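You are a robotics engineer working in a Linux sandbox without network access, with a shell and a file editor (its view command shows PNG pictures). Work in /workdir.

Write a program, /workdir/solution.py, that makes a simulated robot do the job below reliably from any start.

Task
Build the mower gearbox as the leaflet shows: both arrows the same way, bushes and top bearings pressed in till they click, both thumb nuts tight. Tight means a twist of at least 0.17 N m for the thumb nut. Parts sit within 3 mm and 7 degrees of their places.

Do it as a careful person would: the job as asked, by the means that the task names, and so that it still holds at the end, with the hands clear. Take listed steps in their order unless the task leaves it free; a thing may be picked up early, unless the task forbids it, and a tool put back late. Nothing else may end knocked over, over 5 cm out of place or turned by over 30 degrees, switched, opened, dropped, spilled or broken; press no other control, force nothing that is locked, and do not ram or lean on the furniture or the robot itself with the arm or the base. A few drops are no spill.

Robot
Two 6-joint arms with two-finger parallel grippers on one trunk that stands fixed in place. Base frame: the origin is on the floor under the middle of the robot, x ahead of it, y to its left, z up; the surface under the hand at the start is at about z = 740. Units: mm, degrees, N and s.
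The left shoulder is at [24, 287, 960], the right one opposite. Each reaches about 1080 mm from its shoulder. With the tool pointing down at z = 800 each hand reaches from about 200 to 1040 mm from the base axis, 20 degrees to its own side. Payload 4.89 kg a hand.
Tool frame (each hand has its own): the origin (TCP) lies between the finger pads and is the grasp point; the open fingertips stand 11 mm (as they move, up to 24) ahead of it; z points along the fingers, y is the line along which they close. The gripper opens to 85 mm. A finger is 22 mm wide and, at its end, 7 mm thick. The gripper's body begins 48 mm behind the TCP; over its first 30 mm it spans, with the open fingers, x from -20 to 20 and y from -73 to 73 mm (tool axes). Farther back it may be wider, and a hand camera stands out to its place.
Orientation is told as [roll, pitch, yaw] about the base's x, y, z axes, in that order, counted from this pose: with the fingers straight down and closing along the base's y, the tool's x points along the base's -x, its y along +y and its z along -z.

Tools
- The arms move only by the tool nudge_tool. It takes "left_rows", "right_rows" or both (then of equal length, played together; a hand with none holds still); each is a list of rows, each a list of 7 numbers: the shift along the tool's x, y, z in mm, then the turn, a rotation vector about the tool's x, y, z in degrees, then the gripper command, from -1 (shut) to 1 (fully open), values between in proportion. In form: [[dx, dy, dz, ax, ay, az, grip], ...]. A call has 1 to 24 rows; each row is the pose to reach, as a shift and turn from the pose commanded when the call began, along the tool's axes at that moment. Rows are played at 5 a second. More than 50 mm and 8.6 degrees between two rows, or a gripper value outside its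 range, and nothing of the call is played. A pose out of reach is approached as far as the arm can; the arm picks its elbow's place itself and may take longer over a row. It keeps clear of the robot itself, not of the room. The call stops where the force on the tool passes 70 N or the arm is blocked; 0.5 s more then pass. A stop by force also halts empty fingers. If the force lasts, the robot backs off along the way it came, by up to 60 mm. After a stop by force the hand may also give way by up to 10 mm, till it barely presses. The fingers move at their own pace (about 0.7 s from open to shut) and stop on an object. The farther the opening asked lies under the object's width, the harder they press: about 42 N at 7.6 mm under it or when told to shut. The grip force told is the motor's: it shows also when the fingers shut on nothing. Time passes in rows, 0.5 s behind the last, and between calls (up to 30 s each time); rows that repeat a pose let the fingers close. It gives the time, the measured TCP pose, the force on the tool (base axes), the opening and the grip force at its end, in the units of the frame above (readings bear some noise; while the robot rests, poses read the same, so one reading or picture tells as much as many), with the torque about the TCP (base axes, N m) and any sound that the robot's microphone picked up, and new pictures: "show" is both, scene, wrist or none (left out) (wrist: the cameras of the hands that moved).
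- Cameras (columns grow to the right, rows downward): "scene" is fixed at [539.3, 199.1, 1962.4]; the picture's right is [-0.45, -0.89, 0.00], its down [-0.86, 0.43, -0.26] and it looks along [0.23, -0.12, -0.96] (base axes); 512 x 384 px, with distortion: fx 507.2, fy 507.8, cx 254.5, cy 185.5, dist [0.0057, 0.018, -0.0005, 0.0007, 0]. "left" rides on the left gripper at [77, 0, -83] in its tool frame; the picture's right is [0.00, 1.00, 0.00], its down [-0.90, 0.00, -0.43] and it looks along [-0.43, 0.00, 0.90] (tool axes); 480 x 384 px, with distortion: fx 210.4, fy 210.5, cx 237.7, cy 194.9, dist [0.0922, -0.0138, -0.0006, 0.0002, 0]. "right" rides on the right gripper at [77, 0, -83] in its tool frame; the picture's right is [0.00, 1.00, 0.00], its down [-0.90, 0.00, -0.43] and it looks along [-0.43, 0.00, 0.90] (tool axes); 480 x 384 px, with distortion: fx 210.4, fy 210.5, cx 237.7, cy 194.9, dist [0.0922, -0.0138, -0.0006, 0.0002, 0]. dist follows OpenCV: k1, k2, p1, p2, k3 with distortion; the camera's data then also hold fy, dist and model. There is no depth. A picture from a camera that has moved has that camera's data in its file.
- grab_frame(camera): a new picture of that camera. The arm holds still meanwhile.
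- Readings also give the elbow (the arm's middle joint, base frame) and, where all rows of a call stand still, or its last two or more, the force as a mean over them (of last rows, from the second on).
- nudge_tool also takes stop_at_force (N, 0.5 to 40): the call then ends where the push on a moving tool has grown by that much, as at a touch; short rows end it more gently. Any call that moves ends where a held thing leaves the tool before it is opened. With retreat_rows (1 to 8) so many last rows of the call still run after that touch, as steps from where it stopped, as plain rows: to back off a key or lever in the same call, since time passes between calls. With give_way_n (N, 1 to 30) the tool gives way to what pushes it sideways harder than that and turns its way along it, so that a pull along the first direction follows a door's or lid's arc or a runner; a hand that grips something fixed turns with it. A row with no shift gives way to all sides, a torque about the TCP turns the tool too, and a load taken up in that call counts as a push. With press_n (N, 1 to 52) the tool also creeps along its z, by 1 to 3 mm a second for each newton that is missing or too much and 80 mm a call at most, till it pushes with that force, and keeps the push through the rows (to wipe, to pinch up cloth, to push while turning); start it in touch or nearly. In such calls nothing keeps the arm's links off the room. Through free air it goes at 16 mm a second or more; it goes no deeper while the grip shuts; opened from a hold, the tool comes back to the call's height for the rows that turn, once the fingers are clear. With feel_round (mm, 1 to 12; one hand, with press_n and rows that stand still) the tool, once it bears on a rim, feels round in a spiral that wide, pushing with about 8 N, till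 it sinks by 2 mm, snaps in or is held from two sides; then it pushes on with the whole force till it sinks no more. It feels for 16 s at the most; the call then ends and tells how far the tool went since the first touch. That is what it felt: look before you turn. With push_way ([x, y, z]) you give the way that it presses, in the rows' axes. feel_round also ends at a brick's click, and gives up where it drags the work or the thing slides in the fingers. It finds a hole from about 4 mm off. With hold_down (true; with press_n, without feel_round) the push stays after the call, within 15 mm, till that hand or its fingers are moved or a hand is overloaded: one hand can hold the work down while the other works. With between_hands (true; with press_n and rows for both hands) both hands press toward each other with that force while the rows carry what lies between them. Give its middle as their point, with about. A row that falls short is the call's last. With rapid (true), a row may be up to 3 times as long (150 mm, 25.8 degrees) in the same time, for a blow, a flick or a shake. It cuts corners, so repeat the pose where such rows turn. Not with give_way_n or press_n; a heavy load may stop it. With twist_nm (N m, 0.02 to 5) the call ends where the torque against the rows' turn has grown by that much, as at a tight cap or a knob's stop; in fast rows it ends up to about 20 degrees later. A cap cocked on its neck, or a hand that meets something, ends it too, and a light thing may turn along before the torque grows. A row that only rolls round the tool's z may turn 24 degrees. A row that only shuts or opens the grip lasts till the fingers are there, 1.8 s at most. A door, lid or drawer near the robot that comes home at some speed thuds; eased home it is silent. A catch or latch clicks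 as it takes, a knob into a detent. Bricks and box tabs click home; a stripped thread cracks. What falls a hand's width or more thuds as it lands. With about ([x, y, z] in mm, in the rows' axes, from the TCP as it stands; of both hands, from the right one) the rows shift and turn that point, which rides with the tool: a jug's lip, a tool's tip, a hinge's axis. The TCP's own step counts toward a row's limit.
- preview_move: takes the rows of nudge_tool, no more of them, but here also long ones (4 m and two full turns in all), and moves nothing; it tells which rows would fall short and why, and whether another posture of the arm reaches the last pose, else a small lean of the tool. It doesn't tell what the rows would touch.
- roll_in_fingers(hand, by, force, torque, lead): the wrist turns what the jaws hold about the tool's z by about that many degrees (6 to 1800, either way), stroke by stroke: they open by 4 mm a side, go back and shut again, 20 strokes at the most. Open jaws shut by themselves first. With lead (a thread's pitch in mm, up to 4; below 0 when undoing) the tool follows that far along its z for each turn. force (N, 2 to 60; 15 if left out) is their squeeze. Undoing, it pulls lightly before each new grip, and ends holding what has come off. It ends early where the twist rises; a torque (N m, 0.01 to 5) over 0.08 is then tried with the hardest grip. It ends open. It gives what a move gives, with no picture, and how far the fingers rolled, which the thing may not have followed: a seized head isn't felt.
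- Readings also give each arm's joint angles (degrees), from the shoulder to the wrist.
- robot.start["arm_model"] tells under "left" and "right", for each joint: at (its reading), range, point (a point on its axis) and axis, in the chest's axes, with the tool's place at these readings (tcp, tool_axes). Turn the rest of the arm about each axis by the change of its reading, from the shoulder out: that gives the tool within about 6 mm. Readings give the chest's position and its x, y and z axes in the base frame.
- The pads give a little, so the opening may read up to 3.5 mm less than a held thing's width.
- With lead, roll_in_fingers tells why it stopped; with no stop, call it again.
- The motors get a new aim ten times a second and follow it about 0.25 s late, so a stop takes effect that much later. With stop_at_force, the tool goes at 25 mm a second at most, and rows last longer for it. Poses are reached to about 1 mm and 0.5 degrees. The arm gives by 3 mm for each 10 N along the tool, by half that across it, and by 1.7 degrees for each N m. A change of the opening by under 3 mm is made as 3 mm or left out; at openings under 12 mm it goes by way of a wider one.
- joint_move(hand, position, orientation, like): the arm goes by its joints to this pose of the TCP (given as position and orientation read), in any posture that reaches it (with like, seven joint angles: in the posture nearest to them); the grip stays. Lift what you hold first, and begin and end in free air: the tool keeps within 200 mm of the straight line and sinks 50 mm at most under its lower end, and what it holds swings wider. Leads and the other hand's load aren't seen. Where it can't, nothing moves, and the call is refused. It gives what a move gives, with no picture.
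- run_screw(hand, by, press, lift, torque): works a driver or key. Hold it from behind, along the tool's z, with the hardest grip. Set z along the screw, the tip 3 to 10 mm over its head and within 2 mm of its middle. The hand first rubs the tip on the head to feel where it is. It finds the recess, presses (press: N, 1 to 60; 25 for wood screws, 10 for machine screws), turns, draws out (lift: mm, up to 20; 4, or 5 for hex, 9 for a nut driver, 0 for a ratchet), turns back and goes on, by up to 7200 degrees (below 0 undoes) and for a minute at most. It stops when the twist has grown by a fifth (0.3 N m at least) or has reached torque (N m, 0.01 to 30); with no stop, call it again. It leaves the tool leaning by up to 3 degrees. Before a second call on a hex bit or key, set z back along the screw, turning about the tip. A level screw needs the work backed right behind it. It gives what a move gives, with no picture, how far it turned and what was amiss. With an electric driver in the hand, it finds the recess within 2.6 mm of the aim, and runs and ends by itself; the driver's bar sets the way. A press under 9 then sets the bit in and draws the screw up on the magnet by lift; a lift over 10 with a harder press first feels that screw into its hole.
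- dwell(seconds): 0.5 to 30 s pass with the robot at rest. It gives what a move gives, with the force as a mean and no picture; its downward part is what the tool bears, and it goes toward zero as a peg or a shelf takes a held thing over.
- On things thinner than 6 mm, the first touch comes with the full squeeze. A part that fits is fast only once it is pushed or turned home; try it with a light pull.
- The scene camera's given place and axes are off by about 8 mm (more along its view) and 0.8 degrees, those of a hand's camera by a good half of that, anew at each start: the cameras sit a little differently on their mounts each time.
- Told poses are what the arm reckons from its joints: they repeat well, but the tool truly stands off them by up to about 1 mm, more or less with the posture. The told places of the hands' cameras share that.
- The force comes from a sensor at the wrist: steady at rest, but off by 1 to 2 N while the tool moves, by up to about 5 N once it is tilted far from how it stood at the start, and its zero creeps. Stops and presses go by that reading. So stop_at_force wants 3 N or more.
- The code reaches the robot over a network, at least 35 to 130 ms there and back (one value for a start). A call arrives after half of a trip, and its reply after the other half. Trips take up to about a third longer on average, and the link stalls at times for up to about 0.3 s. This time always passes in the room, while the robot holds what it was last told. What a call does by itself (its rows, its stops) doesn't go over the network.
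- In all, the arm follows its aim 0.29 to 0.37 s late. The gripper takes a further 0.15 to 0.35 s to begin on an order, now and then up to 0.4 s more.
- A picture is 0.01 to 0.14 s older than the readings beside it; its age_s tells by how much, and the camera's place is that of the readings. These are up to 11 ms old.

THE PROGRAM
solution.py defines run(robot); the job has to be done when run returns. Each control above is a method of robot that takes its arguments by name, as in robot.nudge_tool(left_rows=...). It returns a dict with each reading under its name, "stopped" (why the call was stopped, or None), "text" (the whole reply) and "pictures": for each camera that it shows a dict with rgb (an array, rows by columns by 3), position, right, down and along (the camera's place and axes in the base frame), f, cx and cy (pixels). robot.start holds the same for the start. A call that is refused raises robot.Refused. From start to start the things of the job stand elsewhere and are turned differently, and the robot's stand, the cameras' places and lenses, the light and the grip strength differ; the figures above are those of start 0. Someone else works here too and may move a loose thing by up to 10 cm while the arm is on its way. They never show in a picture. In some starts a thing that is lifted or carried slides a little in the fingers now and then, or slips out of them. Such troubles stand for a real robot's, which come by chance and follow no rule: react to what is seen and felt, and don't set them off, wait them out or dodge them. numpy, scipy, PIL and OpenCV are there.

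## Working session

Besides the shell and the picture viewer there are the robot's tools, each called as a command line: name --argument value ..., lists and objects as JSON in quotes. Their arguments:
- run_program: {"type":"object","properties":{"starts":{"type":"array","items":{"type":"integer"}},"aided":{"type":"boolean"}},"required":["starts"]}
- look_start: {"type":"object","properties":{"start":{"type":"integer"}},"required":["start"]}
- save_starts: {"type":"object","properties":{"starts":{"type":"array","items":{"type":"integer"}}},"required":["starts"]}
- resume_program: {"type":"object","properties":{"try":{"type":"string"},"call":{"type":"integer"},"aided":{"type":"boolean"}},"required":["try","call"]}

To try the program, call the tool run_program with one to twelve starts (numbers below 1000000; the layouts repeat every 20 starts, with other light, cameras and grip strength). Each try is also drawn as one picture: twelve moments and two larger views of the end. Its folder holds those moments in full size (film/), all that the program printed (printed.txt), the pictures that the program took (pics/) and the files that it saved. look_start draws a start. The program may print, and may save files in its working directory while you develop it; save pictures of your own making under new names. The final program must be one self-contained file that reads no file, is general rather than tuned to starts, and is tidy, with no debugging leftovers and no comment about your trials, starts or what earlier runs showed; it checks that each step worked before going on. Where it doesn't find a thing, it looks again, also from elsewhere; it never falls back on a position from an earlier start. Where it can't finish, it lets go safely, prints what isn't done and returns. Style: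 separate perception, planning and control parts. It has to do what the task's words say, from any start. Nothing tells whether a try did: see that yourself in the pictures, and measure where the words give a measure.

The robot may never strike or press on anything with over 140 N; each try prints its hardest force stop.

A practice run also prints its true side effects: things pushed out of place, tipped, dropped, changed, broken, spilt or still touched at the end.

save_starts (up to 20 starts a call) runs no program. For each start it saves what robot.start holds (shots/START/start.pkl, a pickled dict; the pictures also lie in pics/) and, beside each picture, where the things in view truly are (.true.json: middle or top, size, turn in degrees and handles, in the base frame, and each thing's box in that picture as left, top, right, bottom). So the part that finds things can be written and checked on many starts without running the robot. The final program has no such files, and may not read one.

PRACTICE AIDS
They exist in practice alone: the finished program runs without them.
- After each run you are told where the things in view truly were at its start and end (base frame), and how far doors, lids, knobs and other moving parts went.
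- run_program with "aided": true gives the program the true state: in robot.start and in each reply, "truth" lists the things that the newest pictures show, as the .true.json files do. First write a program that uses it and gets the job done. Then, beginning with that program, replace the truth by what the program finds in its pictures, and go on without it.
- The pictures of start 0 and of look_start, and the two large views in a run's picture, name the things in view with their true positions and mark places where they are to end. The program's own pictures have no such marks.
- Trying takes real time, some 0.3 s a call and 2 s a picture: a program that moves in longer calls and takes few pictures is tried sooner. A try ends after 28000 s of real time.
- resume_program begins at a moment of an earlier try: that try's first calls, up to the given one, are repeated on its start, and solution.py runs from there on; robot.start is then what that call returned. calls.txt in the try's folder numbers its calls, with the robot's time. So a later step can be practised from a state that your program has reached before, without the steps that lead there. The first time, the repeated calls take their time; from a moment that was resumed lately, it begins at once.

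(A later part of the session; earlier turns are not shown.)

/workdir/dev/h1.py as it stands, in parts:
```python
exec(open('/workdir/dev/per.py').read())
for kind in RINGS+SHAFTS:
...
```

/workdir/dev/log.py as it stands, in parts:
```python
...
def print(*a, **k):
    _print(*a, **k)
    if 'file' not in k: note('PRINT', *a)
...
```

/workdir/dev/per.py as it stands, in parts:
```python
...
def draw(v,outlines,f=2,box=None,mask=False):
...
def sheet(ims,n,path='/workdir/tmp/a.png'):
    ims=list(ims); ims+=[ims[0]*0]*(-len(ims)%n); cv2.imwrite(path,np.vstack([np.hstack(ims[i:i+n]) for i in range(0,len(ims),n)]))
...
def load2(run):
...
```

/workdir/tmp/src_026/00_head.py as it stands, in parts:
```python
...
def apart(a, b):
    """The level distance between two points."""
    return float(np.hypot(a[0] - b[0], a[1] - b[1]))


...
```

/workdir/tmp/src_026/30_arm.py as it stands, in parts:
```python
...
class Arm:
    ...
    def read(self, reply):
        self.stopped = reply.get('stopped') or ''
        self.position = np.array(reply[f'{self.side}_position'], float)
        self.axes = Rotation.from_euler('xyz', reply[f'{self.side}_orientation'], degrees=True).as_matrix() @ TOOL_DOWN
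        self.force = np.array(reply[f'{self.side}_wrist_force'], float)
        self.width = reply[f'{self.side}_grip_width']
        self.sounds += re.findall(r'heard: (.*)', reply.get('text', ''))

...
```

```bash
cd /workdir; cat src/30_arm.py src/20_reach.py; cat dev/log.py dev/slip.py dev/b.sh
```

```text
# ----------------------------------------------------------------------------------------------
# Control: one arm
# ----------------------------------------------------------------------------------------------

class Setback(Exception):
    """A step went wrong in a way that another attempt may mend."""


class Unfinished(Exception):
    """The job cannot go on."""


class Arm:
    """Moves one arm. It keeps track of the pose last commanded, from which the robot counts each call's rows."""

    def __init__(self, robot, side, sounds):
        self.robot, self.side, self.sounds = robot, side, sounds
        self.outward = 1 if side == 'left' else -1
        self.reach = Reach(robot.start['arm_model'][side], np.array(robot.start['chest position']))
        self.camera = Camera()
        self.opening, self.hold, self.parked = FULL_OPENING, None, False
        self.read(robot.start)
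        self.aim_where_it_is()

    def read(self, reply):
        self.stopped = reply.get('stopped') or ''
        self.position = np.array(reply[f'{self.side}_position'], float)
        self.axes = Rotation.from_euler('xyz', reply[f'{self.side}_orientation'], degrees=True).as_matrix() @ TOOL_DOWN
        self.force = np.array(reply[f'{self.side}_wrist_force'], float)
        self.width = reply[f'{self.side}_grip_width']
        self.sounds += re.findall(r'heard: (.*)', reply.get('text', ''))

    def call(self, control, **arguments):
        self.parked = False
        try:
            self.read(getattr(self.robot, control)(**arguments))
        except self.robot.Refused as refusal:
            raise Setback(f'the robot refused a move: {refusal}') from None

    def aim_where_it_is(self):
        self.aim, self.arrivals = (self.position, self.axes), 1

    def refine_aim(self, pose):
        """Averages out what is left of the doubt about the commanded pose since the last stop."""
        self.arrivals = min(self.arrivals + 1, 8)
        turn = Rotation.from_matrix(self.axes @ pose.axes.T).as_rotvec() / self.arrivals
        self.aim = pose.position + (self.position - pose.position) / self.arrivals, Rotation.from_rotvec(turn).as_matrix() @ pose.axes

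    @property
    def pose(self):
        place, axes = self.aim
        yaw = np.degrees(np.arctan2(-axes[0, 1], axes[1, 1]))
        return self.reach.unwound(Pose(place, yaw, np.degrees(np.arctan2(axes[:, 2] @ heading(yaw), -axes[2, 2]))))

    @property
    def held_foot(self):
        return self.position + self.axes @ self.hold.middle - self.hold.kind.depth(self.hold.lean) * UP

    @property
    def tips_z(self):
        return self.position[2] - fingertip_lead(self.width)

    def row(self, pose):
        place, axes = self.aim
        turn = Rotation.from_matrix(axes.T @ pose.axes).as_rotvec(degrees=True)
        return [float(value) for value in (*axes.T @ (pose.position - place), *turn, 2 * self.opening / FULL_OPENING - 1)]

    def follow(self, poses, **options):
        """Plays the poses as rows and tells whether the last was reached."""
        for first in range(0, len(poses), 24):
            chunk = poses[first:first + 24]
            self.call('nudge_tool', **{f'{self.side}_rows': [self.row(pose) for pose in chunk]}, **options)
            halted = self.stopped and 'hold nothing' not in self.stopped
            if halted or 'press_n' in options or np.linalg.norm(self.position - chunk[-1].position) > 4:
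                self.aim_where_it_is()
                return False
            self.refine_aim(chunk[-1])
        return True

    def move(self, goal, step=25.0, **options):
        """Goes straight to a pose. A push that ends on the way counts as a lost load, so the move is taken up again."""
        for _ in range(3):
            arrived = self.follow(line(self.pose, self.reach.unwound(goal), step), **options)
            if arrived or 'left the tool' not in self.stopped:
                break
        return arrived

    def rise(self, height, step=15.0, **options):
        return self.move(self.reach.nearest(self.pose.raised(height)), step, **options)

    def set_opening(self, opening):
        self.opening = float(np.clip(opening, 0, FULL_OPENING))
        self.follow([self.pose] * 2)

    def look(self):
        picture = self.robot.grab_frame(camera=self.side)['pictures'][self.side]
        return View(picture, self.camera, self.position, self.axes, self.width)


# ----------------------------------------------------------------------------------------------
# Planning: reach and room
# ----------------------------------------------------------------------------------------------

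EYE_IN_TOOL = np.array([77.0, 0.0, -83.0])
FULL_OPENING, PAD_HALF, PAD_LENGTH = 85.0, 11.0, 34.0
WRIST_RADIUS = 55.0


class Reach:
    """What one arm reaches in its working posture, from the lengths of its links."""

    def __init__(self, model, chest):
        point, axis = np.array(model['point']) + chest, np.array(model['axis'])
        self.shoulder = point[0]
        self.upper = np.linalg.norm(np.cross(point[3] - point[1], axis[1]))
        self.fore = np.linalg.norm(np.cross(point[4] - point[3], axis[1]))
        self.offset = (point[6] - point[0]) @ axis[1]
        self.link = abs((point[6] - point[5]) @ axis[5])
        self.hand = abs((np.array(model['tcp']) + chest - point[5]) @ axis[6])

    def azimuth(self, point):
        """The heading of the arm when its last joint is over a point."""
        out = point - self.shoulder
        return np.degrees(np.arctan2(out[1], out[0]) - np.arcsin(np.clip(self.offset / np.hypot(out[0], out[1]), -1, 1)))

    def wrist(self, pose):
        """The places of the wrist's three joints, from the hand to the forearm's end."""
        last = pose.position - self.hand * pose.axes[:, 2]
        across = heading(self.azimuth(last) + 90)
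        link = np.cross(pose.axes[:, 2], across)
        middle = last - self.link * link / np.linalg.norm(link)
        return np.array([last, middle, middle - self.offset * across])

    def solve(self, pose):
        """The elbow's bend and the wrist's roll."""
        last, middle, first = self.wrist(pose)
        span, link = first - self.shoulder, last - middle
        bend = (span @ span - self.upper ** 2 - self.fore ** 2) / (2 * self.upper * self.fore)
        return np.degrees([np.arccos(np.clip(bend, -1, 1)), np.arctan2(-pose.axes[:, 1] @ link, -pose.axes[:, 0] @ link)])

    def holds(self, pose, bend=20.0):
        elbow, roll = self.solve(pose)
        return bend <= elbow <= 135 and abs(roll) <= 168

    def unwound(self, pose):
        """The same pose, with its yaw counted as the wrist has to roll."""
        azimuth = self.azimuth(pose.position - self.hand * pose.axes[:, 2])
        return replace(pose, yaw=azimuth + wrap(pose.yaw - azimuth))

    def nearest(self, pose, bend=16.0):
        """The pose, drawn towards the shoulder till the arm reaches it."""
        inward = (self.shoulder - pose.position) * [1, 1, 0]
        step = 3 * inward / np.linalg.norm(inward)
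        for _ in range(150):
            if self.solve(pose)[0] >= bend:
                break
            pose = pose.moved(step)
        return pose


def eye_at(place, yaw, tilt):
    """The tool pose that brings the camera to a place."""
    turned = Pose(np.array(place, float), yaw, tilt)
    return turned.moved(-turned.axes @ EYE_IN_TOOL)


def sighting(target, distance, yaw, tilt, slant=20.0):
    """The tool pose whose camera sees a target from so far, along a ray that slants so much from the fingers."""
    ray = Pose(target, yaw, tilt).axes @ [-np.sin(np.radians(slant)), 0, np.cos(np.radians(slant))]
    return eye_at(target - distance * ray, yaw, tilt)




import pickle, time, traceback
np.set_printoptions(suppress=True, precision=2, linewidth=200, legacy='1.25')
LOG, NOTES, CLOCK, CALLS, TAG, TRUTH = [], open('notes.txt', 'w'), [0.0], [0], [None], [None]
def note(*a): print(f'[{CALLS[0]} {CLOCK[0]:.0f}]', *a, file=NOTES, flush=True)
_print = print
def print(*a, **k):
    _print(*a, **k)
    if 'file' not in k: note('PRINT', *a)
def show(p): return p and f'{p.kind.name} {p.foot.round(1)} yaw {p.yaw:.0f} tilt {p.tilt:.0f}'
def _logged(self):
    r = self.robot.grab_frame(camera=self.side); CALLS[0] += 1; TRUTH[0] = r.get('truth')
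    v = View(r['pictures'][self.side], self.camera, self.position, self.axes, self.width)
    LOG.append(dict(call=CALLS[0], side=self.side, pic={**r['pictures'][self.side], 'rgb': cv2.imencode('.png', np.asarray(r['pictures'][self.side]['rgb']))[1]}, truth=r.get('truth'), position=self.position, axes=self.axes, width=self.width, error=self.camera.error, wood=self.camera.wood,
                    hold=self.hold and (self.hold.kind.name, self.hold.middle, self.hold.tilt), step=STEP[0], tag=TAG[0]))
    if self.hold and r.get('truth'):
        t = [t for t in r['truth'] if self.hold.kind.name in t['name']]
        if t:
            t = min(t, key=lambda t: np.linalg.norm(np.array(t['centre']) - self.held_foot))
            off = (np.array(t['centre']) - self.held_foot - self.hold.kind.height / 2 * UP) @ attitude(self.pose.yaw)
            if np.linalg.norm(off) < 20: note('   truth in hand', t['name'], off, 'tilt', t['tilt'], 'SLID' * bool(np.linalg.norm(off) > 2.2 or t['tilt'] > 2))
    return v
Arm.look = _logged
STEP = ['']
_call = Arm.call
def _called(self, control, **kw):
    f = getattr(self.robot, control)
    class R:
        Refused = self.robot.Refused
    def g(**kw):
        r = f(**kw); CALLS[0] += 1; CLOCK[0] = r['clock']; self.reply = r
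        heard = re.findall(r'heard: (.*)', r['text'])
        if heard or (r['stopped'] and 'as was asked' not in r['stopped']) or 'feel_round' in kw or control != 'nudge_tool':
            note('   !!', self.side, control, r[self.side + '_position'], r[self.side + '_wrist_force'], r[self.side + '_grip_width'], heard, (r['stopped'] or '').replace('; the commanded pose is now the measured one', '')[:130], re.findall(r'fingers rolled.*', r['text']))
        return r
    real, self.robot = self.robot, R
    setattr(R, control, g)
    try: _call(self, control, **kw)
    finally: self.robot = real
Arm.call = _called
def traced(owner, name, tell):
    f = owner[name] if isinstance(owner, dict) else getattr(owner, name)
    def g(*a, **k):
        r = f(*a, **k)
        try: note(*tell(r, *a, **k))
        except Exception as e: note('trace fail', name, e)
        return r
    if isinstance(owner, dict): owner[name] = g
    else: setattr(owner, name, g)
def truth_near(kind, p):
    t = [t for t in TRUTH[0] or [] if kind.name in t['name']]
    t = t and min(t, key=lambda t: apart(t['centre'], p))
    return t and (t['centre'], t['tilt'])
traced(globals(), 'locate_part', lambda r, v, kind, guess, *a: ('  locate', kind.name, r, 'moved', r is not None and r - guess))
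traced(globals(), 'find_strays', lambda r, v, kind, last, g: ('  strays', kind.name, len(v), 'last', last, [(show(s.part), round(s.agreement, 2), round(s.score, 2)) for s in r[:3]]))
traced(globals(), 'examine', lambda r, v, guess, g: ('  examined', len(v), show(r.part), round(r.agreement, 2), round(r.score, 2), 'truth', truth_near(guess.kind, guess.foot)))
traced(globals(), 'track_rack', lambda r, v, rack: ('  rack', r, rack))
_lb = locate_body
def locate_body(views, o, guess, spread=4.0, swing=2.0, heights=(0.0,)):
    r = _lb(views, o, guess, spread, swing, heights)
    if len(heights) == 1 and STEP[0] != 'stock-taking': note('  body', r[0].place, round(r[0].yaw, 2), 'moved', r[0].place - guess.place, round(r[0].yaw - guess.yaw, 2), round(r[1].share, 2), r[1].count)
    return r
traced(globals(), 'calibrate', lambda r, views, g: ('calibrated', r, views[0].camera.error))
traced(Crew, 'pick', lambda r, c, arm, hold, foot, yaw: ('  picked', arm.side, hold.kind.name, 'yaw', round(yaw), 'tilt', hold.tilt, 'lean', round(hold.lean), 'w', arm.width, arm.force, 'tips', round(arm.hold.tips, 1)))
traced(Crew, 'lower', lambda r, c, arm, place, yaw, end, *a: ('  lowered', round(r, 1), 'end', round(end, 1), 'yaw', round(yaw), 'F', arm.force, 'w', arm.width))
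traced(Crew, 'bear_on', lambda r, c, arm, *a: ('  bears', round(r, 2), 'F', arm.force, 'w', arm.width))
traced(Crew, 'press', lambda r, c, arm, *a: ('  pressed', r, round(arm.tips_z - BENCH_Z, 2), 'F', arm.force, 'w', arm.width))
traced(Crew, 'slide', lambda r, c, frame, grasp, shift: ('  slid', grasp.arm.side, shift, 'along', grasp.along, 'tilt', grasp.hold.tilt, r))
traced(Crew, 'set_down', lambda r, c, arm, spot, yaw: ('  set down', spot, round(yaw), round(arm.pose.tilt)))
traced(Scout, 'add_missing', lambda r, s, views: ('  noted', len(views), 'missing', [k.name for k in s.scene.missing()], 'cover', s.scene.cover, 'rack', s.scene.rack, 'leaflet', s.scene.leaflet, [(p.kind.name, p.foot[:2].round().tolist()) for p in s.scene.loose]))
def save_state(self, name=None):
    sc = self.scene; fr = lambda f: f and (f.place, f.yaw)
    state = dict(scene=dict(base=fr(sc.base), cover=fr(sc.cover), rack=fr(sc.rack), leaflet=sc.leaflet, covered=sc.covered),
                 loose=[(p.kind.name, p.foot, p.yaw, p.tilt) for p in sc.loose], filled=len(sc.filled), step=STEP[0], call=CALLS[0],
                 arms=[(a.camera.error, a.camera.wood, a.opening, a.parked) for a in self.arms])
    STATES.append(state)
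STATES = []
_attempt = Job.attempt
def _attempted(self, name, step):
    STEP[0] = name; note('STEP', name, 'cpu', round(time.process_time())); JOB[0] = self
    save_state(self)
    if STOP_AT and name == STOP_AT: raise Unfinished('dev stop')
    return _attempt(self, name, step)
Job.attempt = _attempted
_sp = Scout.search_part
def _searched(self, part):
    save_state(JOB[0]); STATES[-1]['search'] = (part.kind.name, part.foot, self.scene.loose.index(part))
    return _sp(self, part)
Scout.search_part = _searched
JOB = [None]
STOP_AT = None
MAIN = [run]
def run(robot):
    try: MAIN[0](robot)
    except Exception: print(traceback.format_exc()[-900:])
    finally:
        print('clock', CLOCK[0], 'cpu', round(time.process_time()))
        pickle.dump(LOG, open('log.pkl', 'wb')); pickle.dump(STATES, open('states.pkl', 'wb'))

# forced slips: the fingers open a little while a part is carried
SLIP = dict(p=0.35, kinds=None, due=None, seen=set(), rng=None, most=99)
_lift = Crew.lift
def _lifted(self, arm):
    if SLIP['rng'] is None: SLIP['rng'] = np.random.default_rng(int(abs(self.scene.base.place[0] * 100)))
    rng, key = SLIP['rng'], (len(self.scene.filled), arm.hold.kind.name)
    SLIP['due'] = None
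    if key not in SLIP['seen'] and SLIP['most'] > 0 and STEP[0] == arm.hold.kind.name:
        SLIP['seen'].add(key)
        p = SLIP['p'] if SLIP['kinds'] is None else SLIP['kinds'].get(arm.hold.kind.name, 0)
        if rng.random() < p: SLIP['due'] = int(rng.integers(3, 36)); SLIP['most'] -= 1
    return _lift(self, arm)
Crew.lift = _lifted
_acall = Arm.call
def _slipping(self, control, **kw):
    key = f'{self.side}_rows'
    if SLIP['due'] is None or not self.hold or control != 'nudge_tool' or 'press_n' in kw: return _acall(self, control, **kw)
    rows = kw[key]
    if SLIP['due'] >= len(rows):
        SLIP['due'] -= len(rows); return _acall(self, control, **kw)
    i, SLIP['due'] = SLIP['due'], None
    grip = 2 * (self.hold.width + 7) / 85 - 1
    rows = [list(r) for r in (rows + rows[-1:] * 3)[:i + 4]][:24]
    for r in rows[i:]: r[6] = grip
    _acall(self, control, **{**kw, key: rows})
    self.aim_where_it_is()
    _acall(self, 'nudge_tool', **{key: [[0, 0, 0, 0, 0, 0, -1]] * 2})
    note('FORCED SLIP', self.hold.kind.name, 'foot', self.held_foot, 'w', self.width)
    self.stopped = 'the held thing left the tool'
Arm.call = _slipping
#!/bin/bash
# b.sh [dev file or ''] [python line] : solution = src + dev/log.py + file + line
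cd /workdir; cat src/*.py dev/log.py $1 > solution.py; echo "$2" >> solution.py; python3 -m py_compile solution.py
```

```bash
cd /workdir; cat src/14_parts.py; cat dev/per.py | head -60
```

```text
# ----------------------------------------------------------------------------------------------
# Perception: the round parts
# ----------------------------------------------------------------------------------------------

HUES = {'steel': np.linspace((-0.3, 0.45), (-0.1, 0.24), 12),
        'bronze': np.linspace((0.38, -0.35), (-0.14, 0.1), 24),
        'brass': np.r_[np.linspace((0.12, -0.66), (-0.14, -0.33), 12), np.linspace((-0.14, -0.33), (-0.29, 0.08), 12)]}


def hidden_by_tiers(points, eye, tiers):
    """Which points lie behind a stack of cylinders on the z axis."""
    ray = eye - points
    rise = np.where(np.abs(ray[:, 2]) < 1e-6, 1e-6, ray[:, 2])
    closest = -(points[:, :2] * ray[:, :2]).sum(1) / np.maximum((ray[:, :2] ** 2).sum(1), 1e-9)
    hidden = np.zeros(len(points), bool)
    for bottom, top, radius in tiers:
        ends = np.clip(np.sort([(bottom + 0.2 - points[:, 2]) / rise, (top - 0.2 - points[:, 2]) / rise], 0), 0, 1)
        nearest = points[:, :2] + np.clip(closest, *ends)[:, None] * ray[:, :2]
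        hidden |= (ends[1] > ends[0]) & (np.linalg.norm(nearest, axis=1) < radius - 0.1)
    return hidden


def part_outline(kind, eye):
    """A part's edges as seen from eye, in its own frame: the origin at its foot, z along its axis."""
    def rim(z, radius, sign=0):
        return Outline.circle((0, 0, z), radius, sign, int(np.clip(3.2 * radius, 20, 48)))

    edges = [rim(z, radius) for z, radius in kind.rims + kind.lower_rims * bool(eye[2] < kind.height)]
    off_axis, towards = np.hypot(eye[0], eye[1]), np.degrees(np.arctan2(eye[1], eye[0]))
    slant = off_axis / np.linalg.norm(eye - kind.height / 2 * UP)
    for bottom, top, radius in kind.walls:
        if off_axis > 1.5 * radius and (top - bottom) * slant > 2.5:
            for side in (-1, 1):
                foot = radius * heading(towards + side * np.degrees(np.arccos(radius / off_axis)))
                edges.append(Outline.line(foot + (bottom + 0.5) * UP, foot + (top - 0.5) * UP, 0, 2.0 / slant))
    outline = Outline.join(edges)
    solids = [(bottom + 0.5, top - 0.8, radius - 0.1) for bottom, top, radius in kind.walls] + list(kind.cores)
    outline = outline.only(~hidden_by_tiers(outline.points, eye, solids))
    if kind.bore and not -0.3 * off_axis < eye[2] < kind.height + 0.3 * off_axis:
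        radius, mouth = kind.bore
        outline = Outline.join([outline, rim(kind.height - mouth, radius, 1) if eye[2] > 0 else rim(mouth, radius, -1)])
    return outline


def face_outline(kind):
    """The edges of a part's top face, which are its sharpest ones."""
    return Outline.join([Outline.circle((0, 0, kind.height), radius, sign) for radius, sign in zip(kind.face, (int(kind in RINGS), 0))])


def locate_part(view, kind, guess, spread):
    """Finds an upright part within so many mm of a guess at its foot. Gives the foot, or None."""
    face = face_outline(kind)
    for blur, step in ((1.5, 1.0), (0.8, 0.4)):
        shifts = level_grid(spread, step)
        guess, spread = guess + shifts[match(view, face.placed(guess), shifts, blur).argmax()], 1.6
    fit = fit_outline([view], lambda *_: face, lambda values: (np.r_[values, guess[2]], np.eye(3)), guess[:2], [3, 3], (1.25, 1.0))
    foot = np.r_[fit.values, guess[2]]
    agreement = match(view, face.placed(foot), np.zeros((1, 3)), 0.8)[0] / len(face.points)
    return foot if agreement > 0.4 and agreement + weigh([view], Part(kind, foot), level_grid(1, 0.5), 0.8).score > 1.25 else None


class Overhead:
    """A picture laid out on a level, one cell to the mm, where circles on that level can be searched for."""

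    def __init__(self, view, z):
        half = round(1.15 * (view.eye[2] - z))
        line = np.arange(-half, half + 1.0)
        self.points = np.stack(np.broadcast_arrays(view.eye[0] + line[:, None], view.eye[1] + line[None], z), -1)
        self.pixels = view.project(self.points)
        self.edges = edge_field(view.sample(view.tones(), self.pixels), 0.8) * view.clear(self.pixels)[..., None]

    def circles(self, radius, dark=False):
        """Per cell, how much the picture shows a circle round it (up to 1), or else a dark disc."""
        line = np.arange(-int(radius) - 2, int(radius) + 3.0)
        x, y = np.meshgrid(line, line)
        band, angle = np.exp(-0.5 * ((np.hypot(x, y) - radius) / 0.6) ** 2), np.arctan2(y, x) * (1 if dark else 2)
        kernels = [(band * wave(angle) / band.sum()).astype(np.float32) for wave in (np.cos, np.sin)]
        return sum(cv2.filter2D(self.edges[..., k + 2 * (not dark)], -1, kernel) for k, kernel in enumerate(kernels))

    def peaks(self, scores, least):
        chosen = (scores == maximum_filter(scores, 9)) & (scores > least)
        return list(zip(scores[chosen], self.points[chosen]))


@dataclass(eq=False)
class Part:
    """A part as it stands or lies. Its foot is the point under its middle, as low as its lowest point."""
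    kind: Kind
    foot: np.ndarray
    yaw: float = 0.0
    tilt: float = 0.0

    @property
    def axes(self):
        return attitude(self.yaw, self.tilt)

    @property
    def middle(self):
        return self.foot + self.kind.depth(self.tilt) * UP

    @property
    def origin(self):
        return self.middle - self.kind.height / 2 * self.axes[:, 2]

    def outline(self, eye):
        axes, origin = self.axes, self.origin
        return part_outline(self.kind, (eye - origin) @ axes).placed(origin, axes)


@dataclass
class Sighting:
    """How well a part explains the pictures."""
    part: Part
    agreement: float      # the share of its outline that lies on edges
    score: float
    extent: float = 0.0   # how many points of its outline are in sight


def looks_like(views, points, metal):
    """A score for the points being of this metal. Glints wash colours out, so the warmest picture counts."""
    warmest = min((np.median(view.hues(view.project(points)), 0) for view in views), key=lambda hue: hue[1])
    return max(10 - 130 * np.linalg.norm(HUES[metal] - warmest, axis=1).min(), -16)


def level_faces(kind):
    """Circles on those upper faces of a part that are wide enough to show its colour: height, radius."""
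    top = [(kind.height, np.mean(kind.face))] * (kind is not DOWEL)
    return top + [(z, 20) for _, z, radius in kind.tiers if radius >= 25]


def views_on(views, point, count):
    """The nearest views that show a point."""
    return sorted((view for view in views if view.sees(point + level_grid(6, 6)).mean() > 0.7), key=lambda view: apart(view.eye, point))[:count]


def try_shifts(views, part, shifts, blur):
    """The shift of a part that suits the pictures' edges best."""
    outlines = [part.outline(view.eye) for view in views]
    sums = sum(match(view, outline, shifts, blur) for view, outline in zip(views, outlines))
    visible = sum(view.sees(outline.points).sum() for view, outline in zip(views, outlines))
    return Sighting(replace(part, foot=part.foot + shifts[sums.argmax()]), sums.max() / max(visible, 1), (sums.max() - 0.42 * visible) / len(views))


def judge(views, part):
    """Tries an upright part within 3 mm of its place, by its edges and its colour."""
    views = views_on(views, part.foot + part.kind.height * UP, 4)
    if not views:
        return Sighting(part, 0.0, -100.0)
    sighting = try_shifts(views, part, level_grid(3, 1.0), 0.8)
    for z, radius in level_faces(part.kind):
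        sighting.score += looks_like(views, Outline.circle(sighting.part.foot + z * UP, radius).points, part.kind.metal)
    return sighting


def overlap(a, b):
    return apart(a.foot, b.foot) < a.kind.radius + b.kind.radius - 3


def find_rings(views):
    """Searches pictures for upright parts by their dark bores. Gives, for each place, a sighting of every kind."""
    spots = []
    for view in views:
        level = Overhead(view, BENCH_Z + 18)
        wide = level.circles(5.3, True) + np.max([level.circles(radius) for radius in (9, 11, 12)], 0)
        narrow = level.circles(3.9, True) + np.maximum(level.circles(6.2), level.circles(12))
        spots += [(score, point, view) for score, point in level.peaks(np.maximum(wide, narrow), 1.25)]
    places, tried = [], []
    for _, point, view in sorted(spots, key=lambda spot: -spot[0]):
        if all(apart(point, other) > 8 for other in tried):
            tried.append(point)
            tops = [view.on_level(view.project(point), BENCH_Z + kind.height - kind.bore[1])[0] for kind in RINGS]
            sightings = [judge(views, Part(kind, np.r_[top[:2], BENCH_Z])) for kind, top in zip(RINGS, tops)]
            places.append(sorted(sightings, key=lambda sighting: -sighting.score))
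    found = []
    for place in sorted(places, key=lambda place: -place[0].score):
        best = place[0]
        if best.agreement > 0.45 and best.score > 12 and not any(overlap(best.part, other[0].part) for other in found):
            found.append(place)
    return found


def identify(places, kinds):
    """Shares the places out among the kinds that are wanted, one for each entry. Gives the sightings that hold up."""
    if not places or not kinds:
        return []
    table = [[next(sighting for sighting in place if sighting.part.kind is kind) for kind in kinds] for place in places]
    rows, columns = linear_sum_assignment([[max(sighting.score, 0) for sighting in row] for row in table], maximize=True)
    chosen = [(table[row][column], places[row][0]) for row, column in zip(rows, columns)]
    return [sighting for sighting, best in chosen if sighting.agreement > 0.45 and sighting.score > max(8, best.score - 25)]


def rack_outline(_eye):
    a, b = RACK_HALF
    return Outline.join([Outline.polygon([(-a, -b), (a, -b), (a, b), (-a, b)], RACK_TOP)] + [Outline.circle((x, 0, RACK_TOP), 6.3, count=12) for x in RACK_HOLES])


def find_rack(views):
    """Searches pictures for the block with the three shafts. Gives its frame, x towards the long shaft, or None."""
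    tops = np.array([(x, 0, RACK_FLOOR + seat.kind.height) for x, seat in zip(RACK_HOLES, SHAFT_SEATS)])

    def grey_tops(near, points):
        """How grey the least grey of the three tops is, for each set of them."""
        pixels = [view.project(points) for view in near]
        seen = np.array([view.clear(each) for view, each in zip(near, pixels)])
        grey = np.array([shine(view.hues(each)) for view, each in zip(near, pixels)])
        return ((grey * seen).sum(0) / np.maximum(seen.sum(0), 1)).min(-1)

    found = []
    for spot in Chart(views, shine, BENCH_Z + tops[1, 2], 5).peaks(12):
        near = best_views(views, spot + RACK_TOP * UP, 6)
        frames = [Frame(spot, yaw) for yaw in np.arange(0.0, 360.0, 3.0)]
        greys = grey_tops(near, np.array([tops @ frame.axes.T + spot for frame in frames])) if near else [0]
        if max(greys) > 0.15:
            frame, fit = locate_body(near[:3], rack_outline, frames[np.argmax(greys)], 5.0, 4.0)
            if fit.share > 0.6:
                turned = [Frame(np.r_[frame.place[:2], BENCH_Z], frame.yaw + turn) for turn in (0, 180)]
                found += [(fit.share + grey_tops(near, tops @ each.axes.T + each.place), each) for each in turned]
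    return max(found, key=lambda pair: pair[0])[1] if found else None


def track_rack(views, rack):
    """Finds the rack again after it may have been pushed aside. Gives its frame, or None."""
    near = best_views(views, rack.point(0, 0, RACK_TOP), 3)
    if not near:
        return None
    frame, fit = locate_body(near, rack_outline, rack, 105.0, 8.0)
    return Frame(np.r_[frame.place[:2], BENCH_Z], frame.yaw) if fit.share > 0.55 and fit.count > 60 else None


def find_leaflet(views, base):
    """Gives the ends of the leaflet's lower edge, the right one first, or None."""
    chart = Chart(views, greyness, BENCH_Z)
    cells = np.stack(np.broadcast_arrays(chart.XS[:, None], chart.YS[None], BENCH_Z), -1)
    on_base = (np.abs(base.local(cells)[..., :2] - [BODY_MIDDLE, 0]) < [135, 62]).all(-1)
    paper = (chart.values > 0.5) & (cells[..., 0] > 940) & (np.abs(cells[..., 1]) < 640) & ~on_base
    count, labels, stats, _ = cv2.connectedComponentsWithStats(cv2.morphologyEx(paper.astype(np.uint8), cv2.MORPH_OPEN, np.ones((3, 3), np.uint8)))
    if count < 2 or stats[1:, cv2.CC_STAT_AREA].max() < 400:
        return None
    hull = cv2.convexHull(chart.places(labels == 1 + stats[1:, cv2.CC_STAT_AREA].argmax()).astype(np.float32))[:, 0].astype(float)
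    hull = cv2.approxPolyDP(hull.astype(np.float32), 4.0, True)[:, 0].astype(float)
    left, right = max(zip(hull, np.roll(hull, -1, 0)), key=lambda edge: edge[0][1] - edge[1][1])
    return np.r_[right, BENCH_Z], np.r_[left, BENCH_Z]


def gearbox_outline(eye, filled, covered):
    """The edges of the gearbox as far as it is built, in the base's frame."""
    taken = {seat.along for seat in filled if (seat.height > DECK_TOP + COVER_SHOULDER) == covered and seat.kind.bore}
    edges = [base_outline(eye, taken, covered)]
    if covered:
        edges.append(cover_outline(eye - DECK_TOP * UP, taken).placed(DECK_TOP * UP))
    for along in taken:
        seat = max((seat for seat in filled if seat.along == along and seat.kind.bore), key=lambda seat: seat.height)
        if seat.kind in (BUSH, DOWEL, NUT, BEARING):
            edges.append(face_outline(seat.kind).placed(np.array([along, 0, seat.height])))
    return Outline.join(edges)


import glob,pickle,time,json,sys
src=''.join(open(f).read() for f in sorted(glob.glob('/workdir/src/*.py')))
exec(compile(src,'/workdir/tmp/all.py','exec')); open('/workdir/tmp/all.py','w').write(src)
np.set_printoptions(suppress=True, precision=2, linewidth=200)
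def load(run):
    L=pickle.load(open(f'/workdir/runs/{run}/log.pkl','rb')); cams={'left':Camera(),'right':Camera()}; out=[]
    for t,c,r,last in L:
        if c=='scene': continue
        R=Rotation.from_euler('xyz',last[c+'_orientation'],degrees=True).as_matrix()@TOOL_DOWN
        v=View(r['pictures'][c],cams[c],np.array(last[c+'_position']),R,last[c+'_grip_width']); v.tag=t; v.side=c; v.truth=r.get('truth'); out.append(v)
    return out,cams
def draw(v,outlines,f=2,box=None,mask=False):
    im=v.rgb[:,:,::-1].copy()
    if mask: im[v.clear<.5]=im[v.clear<.5]*0.6+np.array([100,0,0])
    im=cv2.resize(im,None,fx=f,fy=f,interpolation=cv2.INTER_CUBIC)
    for o in outlines:
        for u in v.project(o.points): cv2.circle(im,tuple(np.round((u+.5)*f*16-8).astype(int).tolist()),12,(0,255,0),-1,cv2.LINE_AA,4)
    if box is not None:
        c,r=box; c=v.project(np.array(c,float)); im=cv2.getRectSubPix(im,(int(2*r*f),int(2*r*f)),tuple((c*f).tolist()))
    return im
def sheet(ims,n,path='/workdir/tmp/a.png'):
    ims=list(ims); ims+=[ims[0]*0]*(-len(ims)%n); cv2.imwrite(path,np.vstack([np.hstack(ims[i:i+n]) for i in range(0,len(ims),n)]))
STARTS='21 22 23 24 25 26 29 30 32 33 36 39'.split()
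def loadcal(s):
    vs,cams=load('020_start'+str(s)); c=pickle.load(open(f'/workdir/tmp/cal/{s}.pkl','rb'))
    for h in cams: cams[h].error,cams[h].wood=c[h][:2]
    for v in vs: v.mount(v.camera.error)
    th={}
    for v in vs:
        for t in (v.truth or []): th[(t['name'],tuple(t['centre']))]=t
    for f in glob.glob(f'/workdir/shots/{int(s)%20}/pics/*.true.json'):
        for t in json.load(open(f))['things']: th[(t['name'],tuple(t['centre']))]=t
    return vs,cams,Frame(c['left'][2],c['left'][3]),list(th.values())
def load2(run):
    L=pickle.load(open(f'/workdir/runs/{run}/log.pkl','rb')); cams={'left':Camera(),'right':Camera()}; out=[]
    for e in L:
        c=cams[e['side']]; c.error,c.wood=e['error'],e['wood']
    for e in L:
        pic=dict(e['pic']); pic['rgb']=cv2.imdecode(pic['rgb'],1)
        v=View(pic,cams[e['side']],e['position'],e['axes'],e['width'])
        for k in ('call','side','truth','step','hold'): setattr(v,k,e[k])
        v.tag=e.get('tag'); out.append(v)
    return out,cams
```

```bash
cd /workdir; grep -n "STEP\|PRINT\|FORCED\|examined\|bears\|picked\|pressed" runs/026_start10/notes.txt | cut -c1-220 | head -90
```

```text
1:[0 0] STEP stock-taking cpu 1
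5:[91 133] STEP base cpu 39
7:[97 173]   picked right bush yaw 130 tilt 0 lean 0 w 21.6 [-0.7  0.2  1. ] tips 3.5
11:[109 194]   picked right dowel yaw 133 tilt 0 lean 0 w 11.9 [-0.1 -1.   1. ] tips 3.6
18:[126 233] STEP bush cpu 44
21:[134 247]   picked left bush yaw 92 tilt 0 lean 0 w 21.9 [-0.4 -0.4  0.2] tips 10.6
22:[137 254] FORCED SLIP bush foot [757.54  87.33 768.2 ] w 0.0
23:[140 259] PRINT bush: the bush has slipped out of the fingers
25:[153 295]   examined 3 bush [761.3  84.4 752. ] yaw 0 tilt 0 0.72 1.59 truth ([760.0, 86.0, 763.0], 27)
28:[161 309]   picked left bush yaw 104 tilt 0 lean 0 w 22.7 [0.  0.  0.1] tips 10.2
30:[167 331]    !! left nudge_tool [757.3, 85.6, 784.4] [0.7, -0.7, 0.0] 21.3 [] stopped in row 2 (left hand): it sank and bears again, or is held from two sides []
32:[176 343]   bears 8.31 F [-0.3 -0.2  0.1] w 13.2
33:[179 347] PRINT bush: the bush did not click
35:[185 356]   bears 7.71 F [ 0.1 -0.1  0.9] w 13.2
36:[188 360] PRINT bush: the bush did not click
38:[201 395]   examined 3 bush [758.3  84.5 750. ] yaw 0 tilt 0 0.66 1.45 truth ([758.0, 87.0, 763.0], 28)
41:[209 409]   picked left bush yaw 104 tilt 0 lean 0 w 21.9 [-1.  -0.2 -0.3] tips 10.4
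43:[215 432]    !! left nudge_tool [757.8, 82.0, 782.8] [-0.2, 0.7, 0.6] 20.8 [] stopped in row 2 (left hand): it sank and bears again, or is held from two sides []
45:[224 444]   bears 7.42 F [-0.6 -0.2  0.3] w 14.0
46:[227 448] PRINT bush: the bush did not click
48:[233 457]   bears 7.32 F [-1.2 -0.2  0.7] w 14.0
49:[236 462] PRINT bush: the bush did not click
51:[249 492]   examined 3 bush [757.9  84.1 750. ] yaw 0 tilt 0 0.66 1.49 truth ([757.0, 87.0, 763.0], 28)
54:[257 507]   picked left bush yaw 69 tilt 0 lean 0 w 21.3 [-0.4 -0.4 -0.3] tips 10.7
59:[270 535]    !! left nudge_tool [759.6, 93.1, 796.9] [-0.3, -0.3, 0.8] 20.8 [] stopped in row 2 (left hand): it sank and bears again, or is held from two sides []
63:[277 560] PRINT bush: the bush does not go into its place
67:[294 605]   examined 3 bush [850.  141.8 740. ] yaw 0 tilt 0 0.68 1.52 truth ([850.0, 142.0, 749.0], 0)
70:[302 620]   picked left bush yaw 148 tilt 0 lean 0 w 21.9 [-0.2 -0.4  0. ] tips 10.7
76:[315 673] PRINT bush: the bush does not go into its place
80:[333 717]   examined 3 bush [717.5 197.8 740. ] yaw 0 tilt 0 0.77 1.51 truth ([718.0, 199.0, 749.0], 0)
83:[341 732]   picked left bush yaw 67 tilt 0 lean 0 w 21.6 [-0.4  0.1  0.2] tips 10.0
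89:[354 783] PRINT bush: the bush does not go into its place
93:[372 828]   examined 3 bush [717.  196.8 740. ] yaw 0 tilt 0 0.73 1.57 truth ([717.0, 198.0, 749.0], 0)
96:[380 844]   picked left bush yaw 157 tilt 0 lean 0 w 21.6 [ 0.  -0.5  0.3] tips 10.3
100:[390 883]    !! left nudge_tool [758.4, 88.9, 800.9] [-0.7, -1.0, 0.4] 21.3 [] stopped in row 2 (left hand): it sank and bears again, or is held from two sides []
102:[393 886] PRINT bush: the bush does not go into its place
106:[411 929]   examined 3 bush [716.8 197.8 740. ] yaw 0 tilt 0 0.76 1.49 truth ([717.0, 199.0, 749.0], 0)
109:[419 947]   picked left bush yaw 157 tilt 0 lean 0 w 21.6 [-0.1 -0.2  0. ] tips 10.4
115:[433 1003] PRINT bush: the bush does not go into its place
119:[451 1045]   examined 3 bush [716. 197. 740.] yaw 0 tilt 0 0.76 1.56 truth ([716.0, 198.0, 749.0], 0)
122:[459 1061]   picked left bush yaw 157 tilt 0 lean 0 w 21.6 [ 0.  -0.4 -0.1] tips 10.5
128:[472 1104] PRINT bush: the bush does not go into its place
132:[490 1149]   examined 3 bush [716.8 197.  740. ] yaw 0 tilt 0 0.78 1.51 truth ([717.0, 198.0, 749.0], 0)
135:[498 1164]   picked left bush yaw 157 tilt 0 lean 0 w 21.6 [ 0.  -0.2 -0.7] tips 10.6
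141:[511 1212] PRINT bush: the bush does not go into its place
142:[511 1212] PRINT Stopped at the bush: it went wrong too often. Not done: bush, bush, bush, dowel, dowel, long shaft, short shaft, short shaft, spacer, large gear, double gear, small gear, check of the bushes, cover, 
145:[517 1226] PRINT clock 1226.3 cpu 180
```

```bash
cd /workdir; sed -n 18,70p runs/026_start10/notes.txt | cut -c1-260
```

```text
[126 233] STEP bush cpu 44
[129 238]   body [760.22  44.56 740.21] 93.2 moved [-0.12  0.05  0.21] -0.06 0.82 160
[131 241]   locate bush [645.6  148.65 740.  ] moved [0.47 0.22 0.  ]
[134 247]   picked left bush yaw 92 tilt 0 lean 0 w 21.9 [-0.4 -0.4  0.2] tips 10.6
[137 254] FORCED SLIP bush foot [757.54  87.33 768.2 ] w 0.0
[140 259] PRINT bush: the bush has slipped out of the fingers
[147 271]   strays bush 3 last [757.54  87.33 740.  ] [('bush [761.8  84.6 750. ] yaw 0 tilt 0', 0.88, 1.73), ('bush [672.8 -10.8 740. ] yaw 0 tilt 90', 0.3, 0.83), ('bush [ 796.2 -146.8  740. ] yaw 0 tilt 0', 0.54, 0.65)]
[153 295]   examined 3 bush [761.3  84.4 752. ] yaw 0 tilt 0 0.72 1.59 truth ([760.0, 86.0, 763.0], 27)
[156 300]   body [760.33  44.77 740.38] 93.23 moved [0.12 0.21 0.38] 0.03 0.71 138
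[158 302]   locate bush [760.84  84.49 752.  ] moved [-0.47  0.13  0.  ]
[161 309]   picked left bush yaw 104 tilt 0 lean 0 w 22.7 [0.  0.  0.1] tips 10.2
[165 316]   lowered 16.1 end 5.0 yaw 93 F [0.7 0.  1.1] w 22.7
[167 331]    !! left nudge_tool [757.3, 85.6, 784.4] [0.7, -0.7, 0.0] 21.3 [] stopped in row 2 (left hand): it sank and bears again, or is held from two sides []
[169 333]   lowered 9.4 end 5.0 yaw 93 F [-0.5 -0.8 -0.2] w 21.3
[176 343]   bears 8.31 F [-0.3 -0.2  0.1] w 13.2
[179 347] PRINT bush: the bush did not click
[181 349]   body [759.58  45.41 740.38] 93.42 moved [-0.75  0.64  0.38] 0.19 0.64 144
[185 356]   bears 7.71 F [ 0.1 -0.1  0.9] w 13.2
[188 360] PRINT bush: the bush did not click
[195 372]   strays bush 3 last [757.01  88.46 740.  ] [('bush [758.   83.5 758. ] yaw 0 tilt 180', 0.77, 1.49), ('bush [672. -12. 740.] yaw 0 tilt 99', 0.31, 0.87), ('bush [933.2 282.2 740.4] yaw 214 tilt 84', 0.37, 0.75)]
[201 395]   examined 3 bush [758.3  84.5 750. ] yaw 0 tilt 0 0.66 1.45 truth ([758.0, 87.0, 763.0], 28)
[204 400]   body [759.93  45.21 739.96] 93.39 moved [ 0.35 -0.2  -0.04] -0.03 0.74 143
[206 402]   locate bush [757.76  82.25 750.  ] moved [-0.5  -2.21  0.  ]
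[209 409]   picked left bush yaw 104 tilt 0 lean 0 w 21.9 [-1.  -0.2 -0.3] tips 10.4
[213 416]   lowered 14.5 end 5.0 yaw 93 F [-0.4 -0.6 -0.1] w 21.9
[215 432]    !! left nudge_tool [757.8, 82.0, 782.8] [-0.2, 0.7, 0.6] 20.8 [] stopped in row 2 (left hand): it sank and bears again, or is held from two sides []
[217 434]   lowered 8.2 end 5.0 yaw 93 F [-1.1  0.3 -0.2] w 20.8
[224 444]   bears 7.42 F [-0.6 -0.2  0.3] w 14.0
[227 448] PRINT bush: the bush did not click
[229 450]   body [759.72  45.35 740.53] 93.44 moved [-0.21  0.13  0.53] 0.05 0.67 149
[233 457]   bears 7.32 F [-1.2 -0.2  0.7] w 14.0
[236 462] PRINT bush: the bush did not click
[243 472]   strays bush 3 last [757.13  88.39 740.  ] [('bush [757.6  83.4 758. ] yaw 0 tilt 180', 0.76, 1.54)]
[249 492]   examined 3 bush [757.9  84.1 750. ] yaw 0 tilt 0 0.66 1.49 truth ([757.0, 87.0, 763.0], 28)
[252 498]   body [759.9   45.29 740.19] 93.39 moved [ 0.19 -0.06  0.19] -0.05 0.68 132
[254 500]   locate bush [669.05  41.34 740.  ] moved [ 0.05 -0.66  0.  ]
[257 507]   picked left bush yaw 69 tilt 0 lean 0 w 21.3 [-0.4 -0.4 -0.3] tips 10.7
[262 516]   lowered 29.0 end 5.0 yaw 93 F [-0.4 -0.4 -0.6] w 20.8
[264 518]   lowered 29.7 end 5.0 yaw 93 F [ 0.1 -1.   0.7] w 20.8
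[266 520]   lowered 29.6 end 5.0 yaw 93 F [-0.7 -0.3  0.4] w 20.8
[268 522]   lowered 29.8 end 5.0 yaw 93 F [ 0.  -0.6  0.2] w 20.8
[270 535]    !! left nudge_tool [759.6, 93.1, 796.9] [-0.3, -0.3, 0.8] 20.8 [] stopped in row 2 (left hand): it sank and bears again, or is held from two sides []
[272 537]   lowered 22.0 end 5.0 yaw 93 F [-0.3 -0.1 -0.2] w 20.8
[274 557]    !! left nudge_tool [757.5, 89.2, 795.5] [-1.7, -4.6, 8.0] 20.8 []  []
[276 559]   lowered 21.1 end 5.0 yaw 93 F [-0.6  0.   0.7] w 20.8
[277 560] PRINT bush: the bush does not go into its place
[279 567]   lowered -3.4 end -3.5 yaw 90 F [-0.4 -0.2 -0.4] w 20.8
[281 570]   set down [849. 138. 740.] 90 0
[288 581]   strays bush 3 last [849. 138. 740.] [('bush [849.8 141.2 740. ] yaw 0 tilt 0', 0.74, 1.53), ('bush [852.  151.5 740. ] yaw 80 tilt 61', 0.36, 0.86), ('bush [672.  -12.5 740. ] yaw 62 tilt 96', 0.45, 0.74)]
[294 605]   examined 3 bush [850.  141.8 740. ] yaw 0 tilt 0 0.68 1.52 truth ([850.0, 142.0, 749.0], 0)
[297 611]   body [759.83  45.27 740.21] 93.41 moved [-0.07 -0.02  0.21] 0.02 0.7 136
[299 614]   locate bush [652.59 262.19 740.  ] moved [ 0.32 -0.8   0.  ]
[302 620]   picked left bush yaw 148 tilt 0 lean 0 w 21.9 [-0.2 -0.4  0. ] tips 10.7
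```

```bash
cd /workdir; cat > tmp/v1.py <<'E'
exec(open('/workdir/dev/per.py').read())
vs,c=load2('026_start10')
sel=[v for v in vs if 140<v.call<260]
print([(v.call,v.side) for v in sel])
ims=[]
for v in sel:
    t=[t for t in v.truth or [] if 'bush' in t['name'] and apart(t['centre'],(758,87))<15]
    if not t: continue
    print(v.call,t[0])
    im=draw(v,[],4,(t[0]['centre'],40))
    cv2.putText(im,str(v.call),(5,20),0,0.7,(255,255,255),2)
    ims.append(im)
sheet(ims[:20],5)
E
python3 tmp/v1.py
```

```text
[(143, 'left'), (145, 'left'), (147, 'left'), (149, 'left'), (151, 'left'), (153, 'left'), (156, 'left'), (158, 'left'), (181, 'left'), (191, 'left'), (193, 'left'), (195, 'left'), (197, 'left'), (199, 'left'), (201, 'left'), (204, 'left'), (206, 'left'), (229, 'left'), (239, 'left'), (241, 'left'), (243, 'left'), (245, 'left'), (247, 'left'), (249, 'left'), (252, 'left'), (254, 'left')]
143 {'name': 'bronze bush', 'centre': [760.0, 86.0, 763.0], 'size': [22.0, 21.0, 18.0], 'yaw': -22.0, 'tilt': 27, 'foot_top_z': [749.0, 777.0]}
145 {'name': 'bronze bush', 'centre': [760.0, 86.0, 763.0], 'size': [22.0, 21.0, 18.0], 'yaw': -22.0, 'tilt': 27, 'foot_top_z': [749.0, 777.0]}
147 {'name': 'bronze bush', 'centre': [760.0, 86.0, 763.0], 'size': [22.0, 21.0, 18.0], 'yaw': -22.0, 'tilt': 27, 'foot_top_z': [749.0, 777.0]}
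149 {'name': 'bronze bush', 'centre': [760.0, 86.0, 763.0], 'size': [22.0, 21.0, 18.0], 'yaw': -22.0, 'tilt': 27, 'foot_top_z': [749.0, 777.0]}
151 {'name': 'bronze bush', 'centre': [760.0, 86.0, 763.0], 'size': [22.0, 21.0, 18.0], 'yaw': -22.0, 'tilt': 27, 'foot_top_z': [749.0, 777.0]}
153 {'name': 'bronze bush', 'centre': [760.0, 86.0, 763.0], 'size': [22.0, 21.0, 18.0], 'yaw': -22.0, 'tilt': 27, 'foot_top_z': [749.0, 777.0]}
156 {'name': 'bronze bush', 'centre': [760.0, 86.0, 763.0], 'size': [22.0, 21.0, 18.0], 'yaw': -22.0, 'tilt': 27, 'foot_top_z': [749.0, 777.0]}
158 {'name': 'bronze bush', 'centre': [760.0, 86.0, 763.0], 'size': [22.0, 21.0, 18.0], 'yaw': -22.0, 'tilt': 27, 'foot_top_z': [749.0, 777.0]}
181 {'name': 'bronze bush', 'centre': [757.0, 87.0, 763.0], 'size': [22.0, 21.0, 18.0], 'yaw': -47.0, 'tilt': 29, 'foot_top_z': [748.0, 778.0]}
191 {'name': 'bronze bush', 'centre': [758.0, 87.0, 763.0], 'size': [22.0, 21.0, 18.0], 'yaw': -46.0, 'tilt': 28, 'foot_top_z': [748.0, 778.0]}
193 {'name': 'bronze bush', 'centre': [758.0, 87.0, 763.0], 'size': [22.0, 21.0, 18.0], 'yaw': -46.0, 'tilt': 28, 'foot_top_z': [748.0, 778.0]}
195 {'name': 'bronze bush', 'centre': [758.0, 87.0, 763.0], 'size': [22.0, 21.0, 18.0], 'yaw': -46.0, 'tilt': 28, 'foot_top_z': [748.0, 778.0]}
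197 {'name': 'bronze bush', 'centre': [758.0, 87.0, 763.0], 'size': [22.0, 21.0, 18.0], 'yaw': -46.0, 'tilt': 28, 'foot_top_z': [748.0, 778.0]}
199 {'name': 'bronze bush', 'centre': [758.0, 87.0, 763.0], 'size': [22.0, 21.0, 18.0], 'yaw': -46.0, 'tilt': 28, 'foot_top_z': [748.0, 778.0]}
201 {'name': 'bronze bush', 'centre': [758.0, 87.0, 763.0], 'size': [22.0, 21.0, 18.0], 'yaw': -46.0, 'tilt': 28, 'foot_top_z': [748.0, 778.0]}
204 {'name': 'bronze bush', 'centre': [758.0, 87.0, 763.0], 'size': [22.0, 21.0, 18.0], 'yaw': -46.0, 'tilt': 28, 'foot_top_z': [748.0, 778.0]}
206 {'name': 'bronze bush', 'centre': [758.0, 87.0, 763.0], 'size': [22.0, 21.0, 18.0], 'yaw': -46.0, 'tilt': 28, 'foot_top_z': [748.0, 778.0]}
229 {'name': 'bronze bush', 'centre': [757.0, 87.0, 763.0], 'size': [22.0, 21.0, 18.0], 'yaw': -47.0, 'tilt': 29, 'foot_top_z': [748.0, 778.0]}
239 {'name': 'bronze bush', 'centre': [757.0, 87.0, 763.0], 'size': [22.0, 21.0, 18.0], 'yaw': -47.0, 'tilt': 28, 'foot_top_z': [748.0, 778.0]}
241 {'name': 'bronze bush', 'centre': [757.0, 87.0, 763.0], 'size': [22.0, 21.0, 18.0], 'yaw': -47.0, 'tilt': 28, 'foot_top_z': [748.0, 778.0]}
243 {'name': 'bronze bush', 'centre': [757.0, 87.0, 763.0], 'size': [22.0, 21.0, 18.0], 'yaw': -47.0, 'tilt': 28, 'foot_top_z': [748.0, 778.0]}
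245 {'name': 'bronze bush', 'centre': [757.0, 87.0, 763.0], 'size': [22.0, 21.0, 18.0], 'yaw': -47.0, 'tilt': 28, 'foot_top_z': [748.0, 778.0]}
247 {'name': 'bronze bush', 'centre': [757.0, 87.0, 763.0], 'size': [22.0, 21.0, 18.0], 'yaw': -47.0, 'tilt': 28, 'foot_top_z': [748.0, 778.0]}
249 {'name': 'bronze bush', 'centre': [757.0, 87.0, 763.0], 'size': [22.0, 21.0, 18.0], 'yaw': -47.0, 'tilt': 28, 'foot_top_z': [748.0, 778.0]}
252 {'name': 'bronze bush', 'centre': [757.0, 87.0, 763.0], 'size': [22.0, 21.0, 18.0], 'yaw': -47.0, 'tilt': 28, 'foot_top_z': [748.0, 778.0]}
254 {'name': 'bronze bush', 'centre': [757.0, 87.0, 763.0], 'size': [22.0, 21.0, 18.0], 'yaw': -47.0, 'tilt': 28, 'foot_top_z': [748.0, 778.0]}
```

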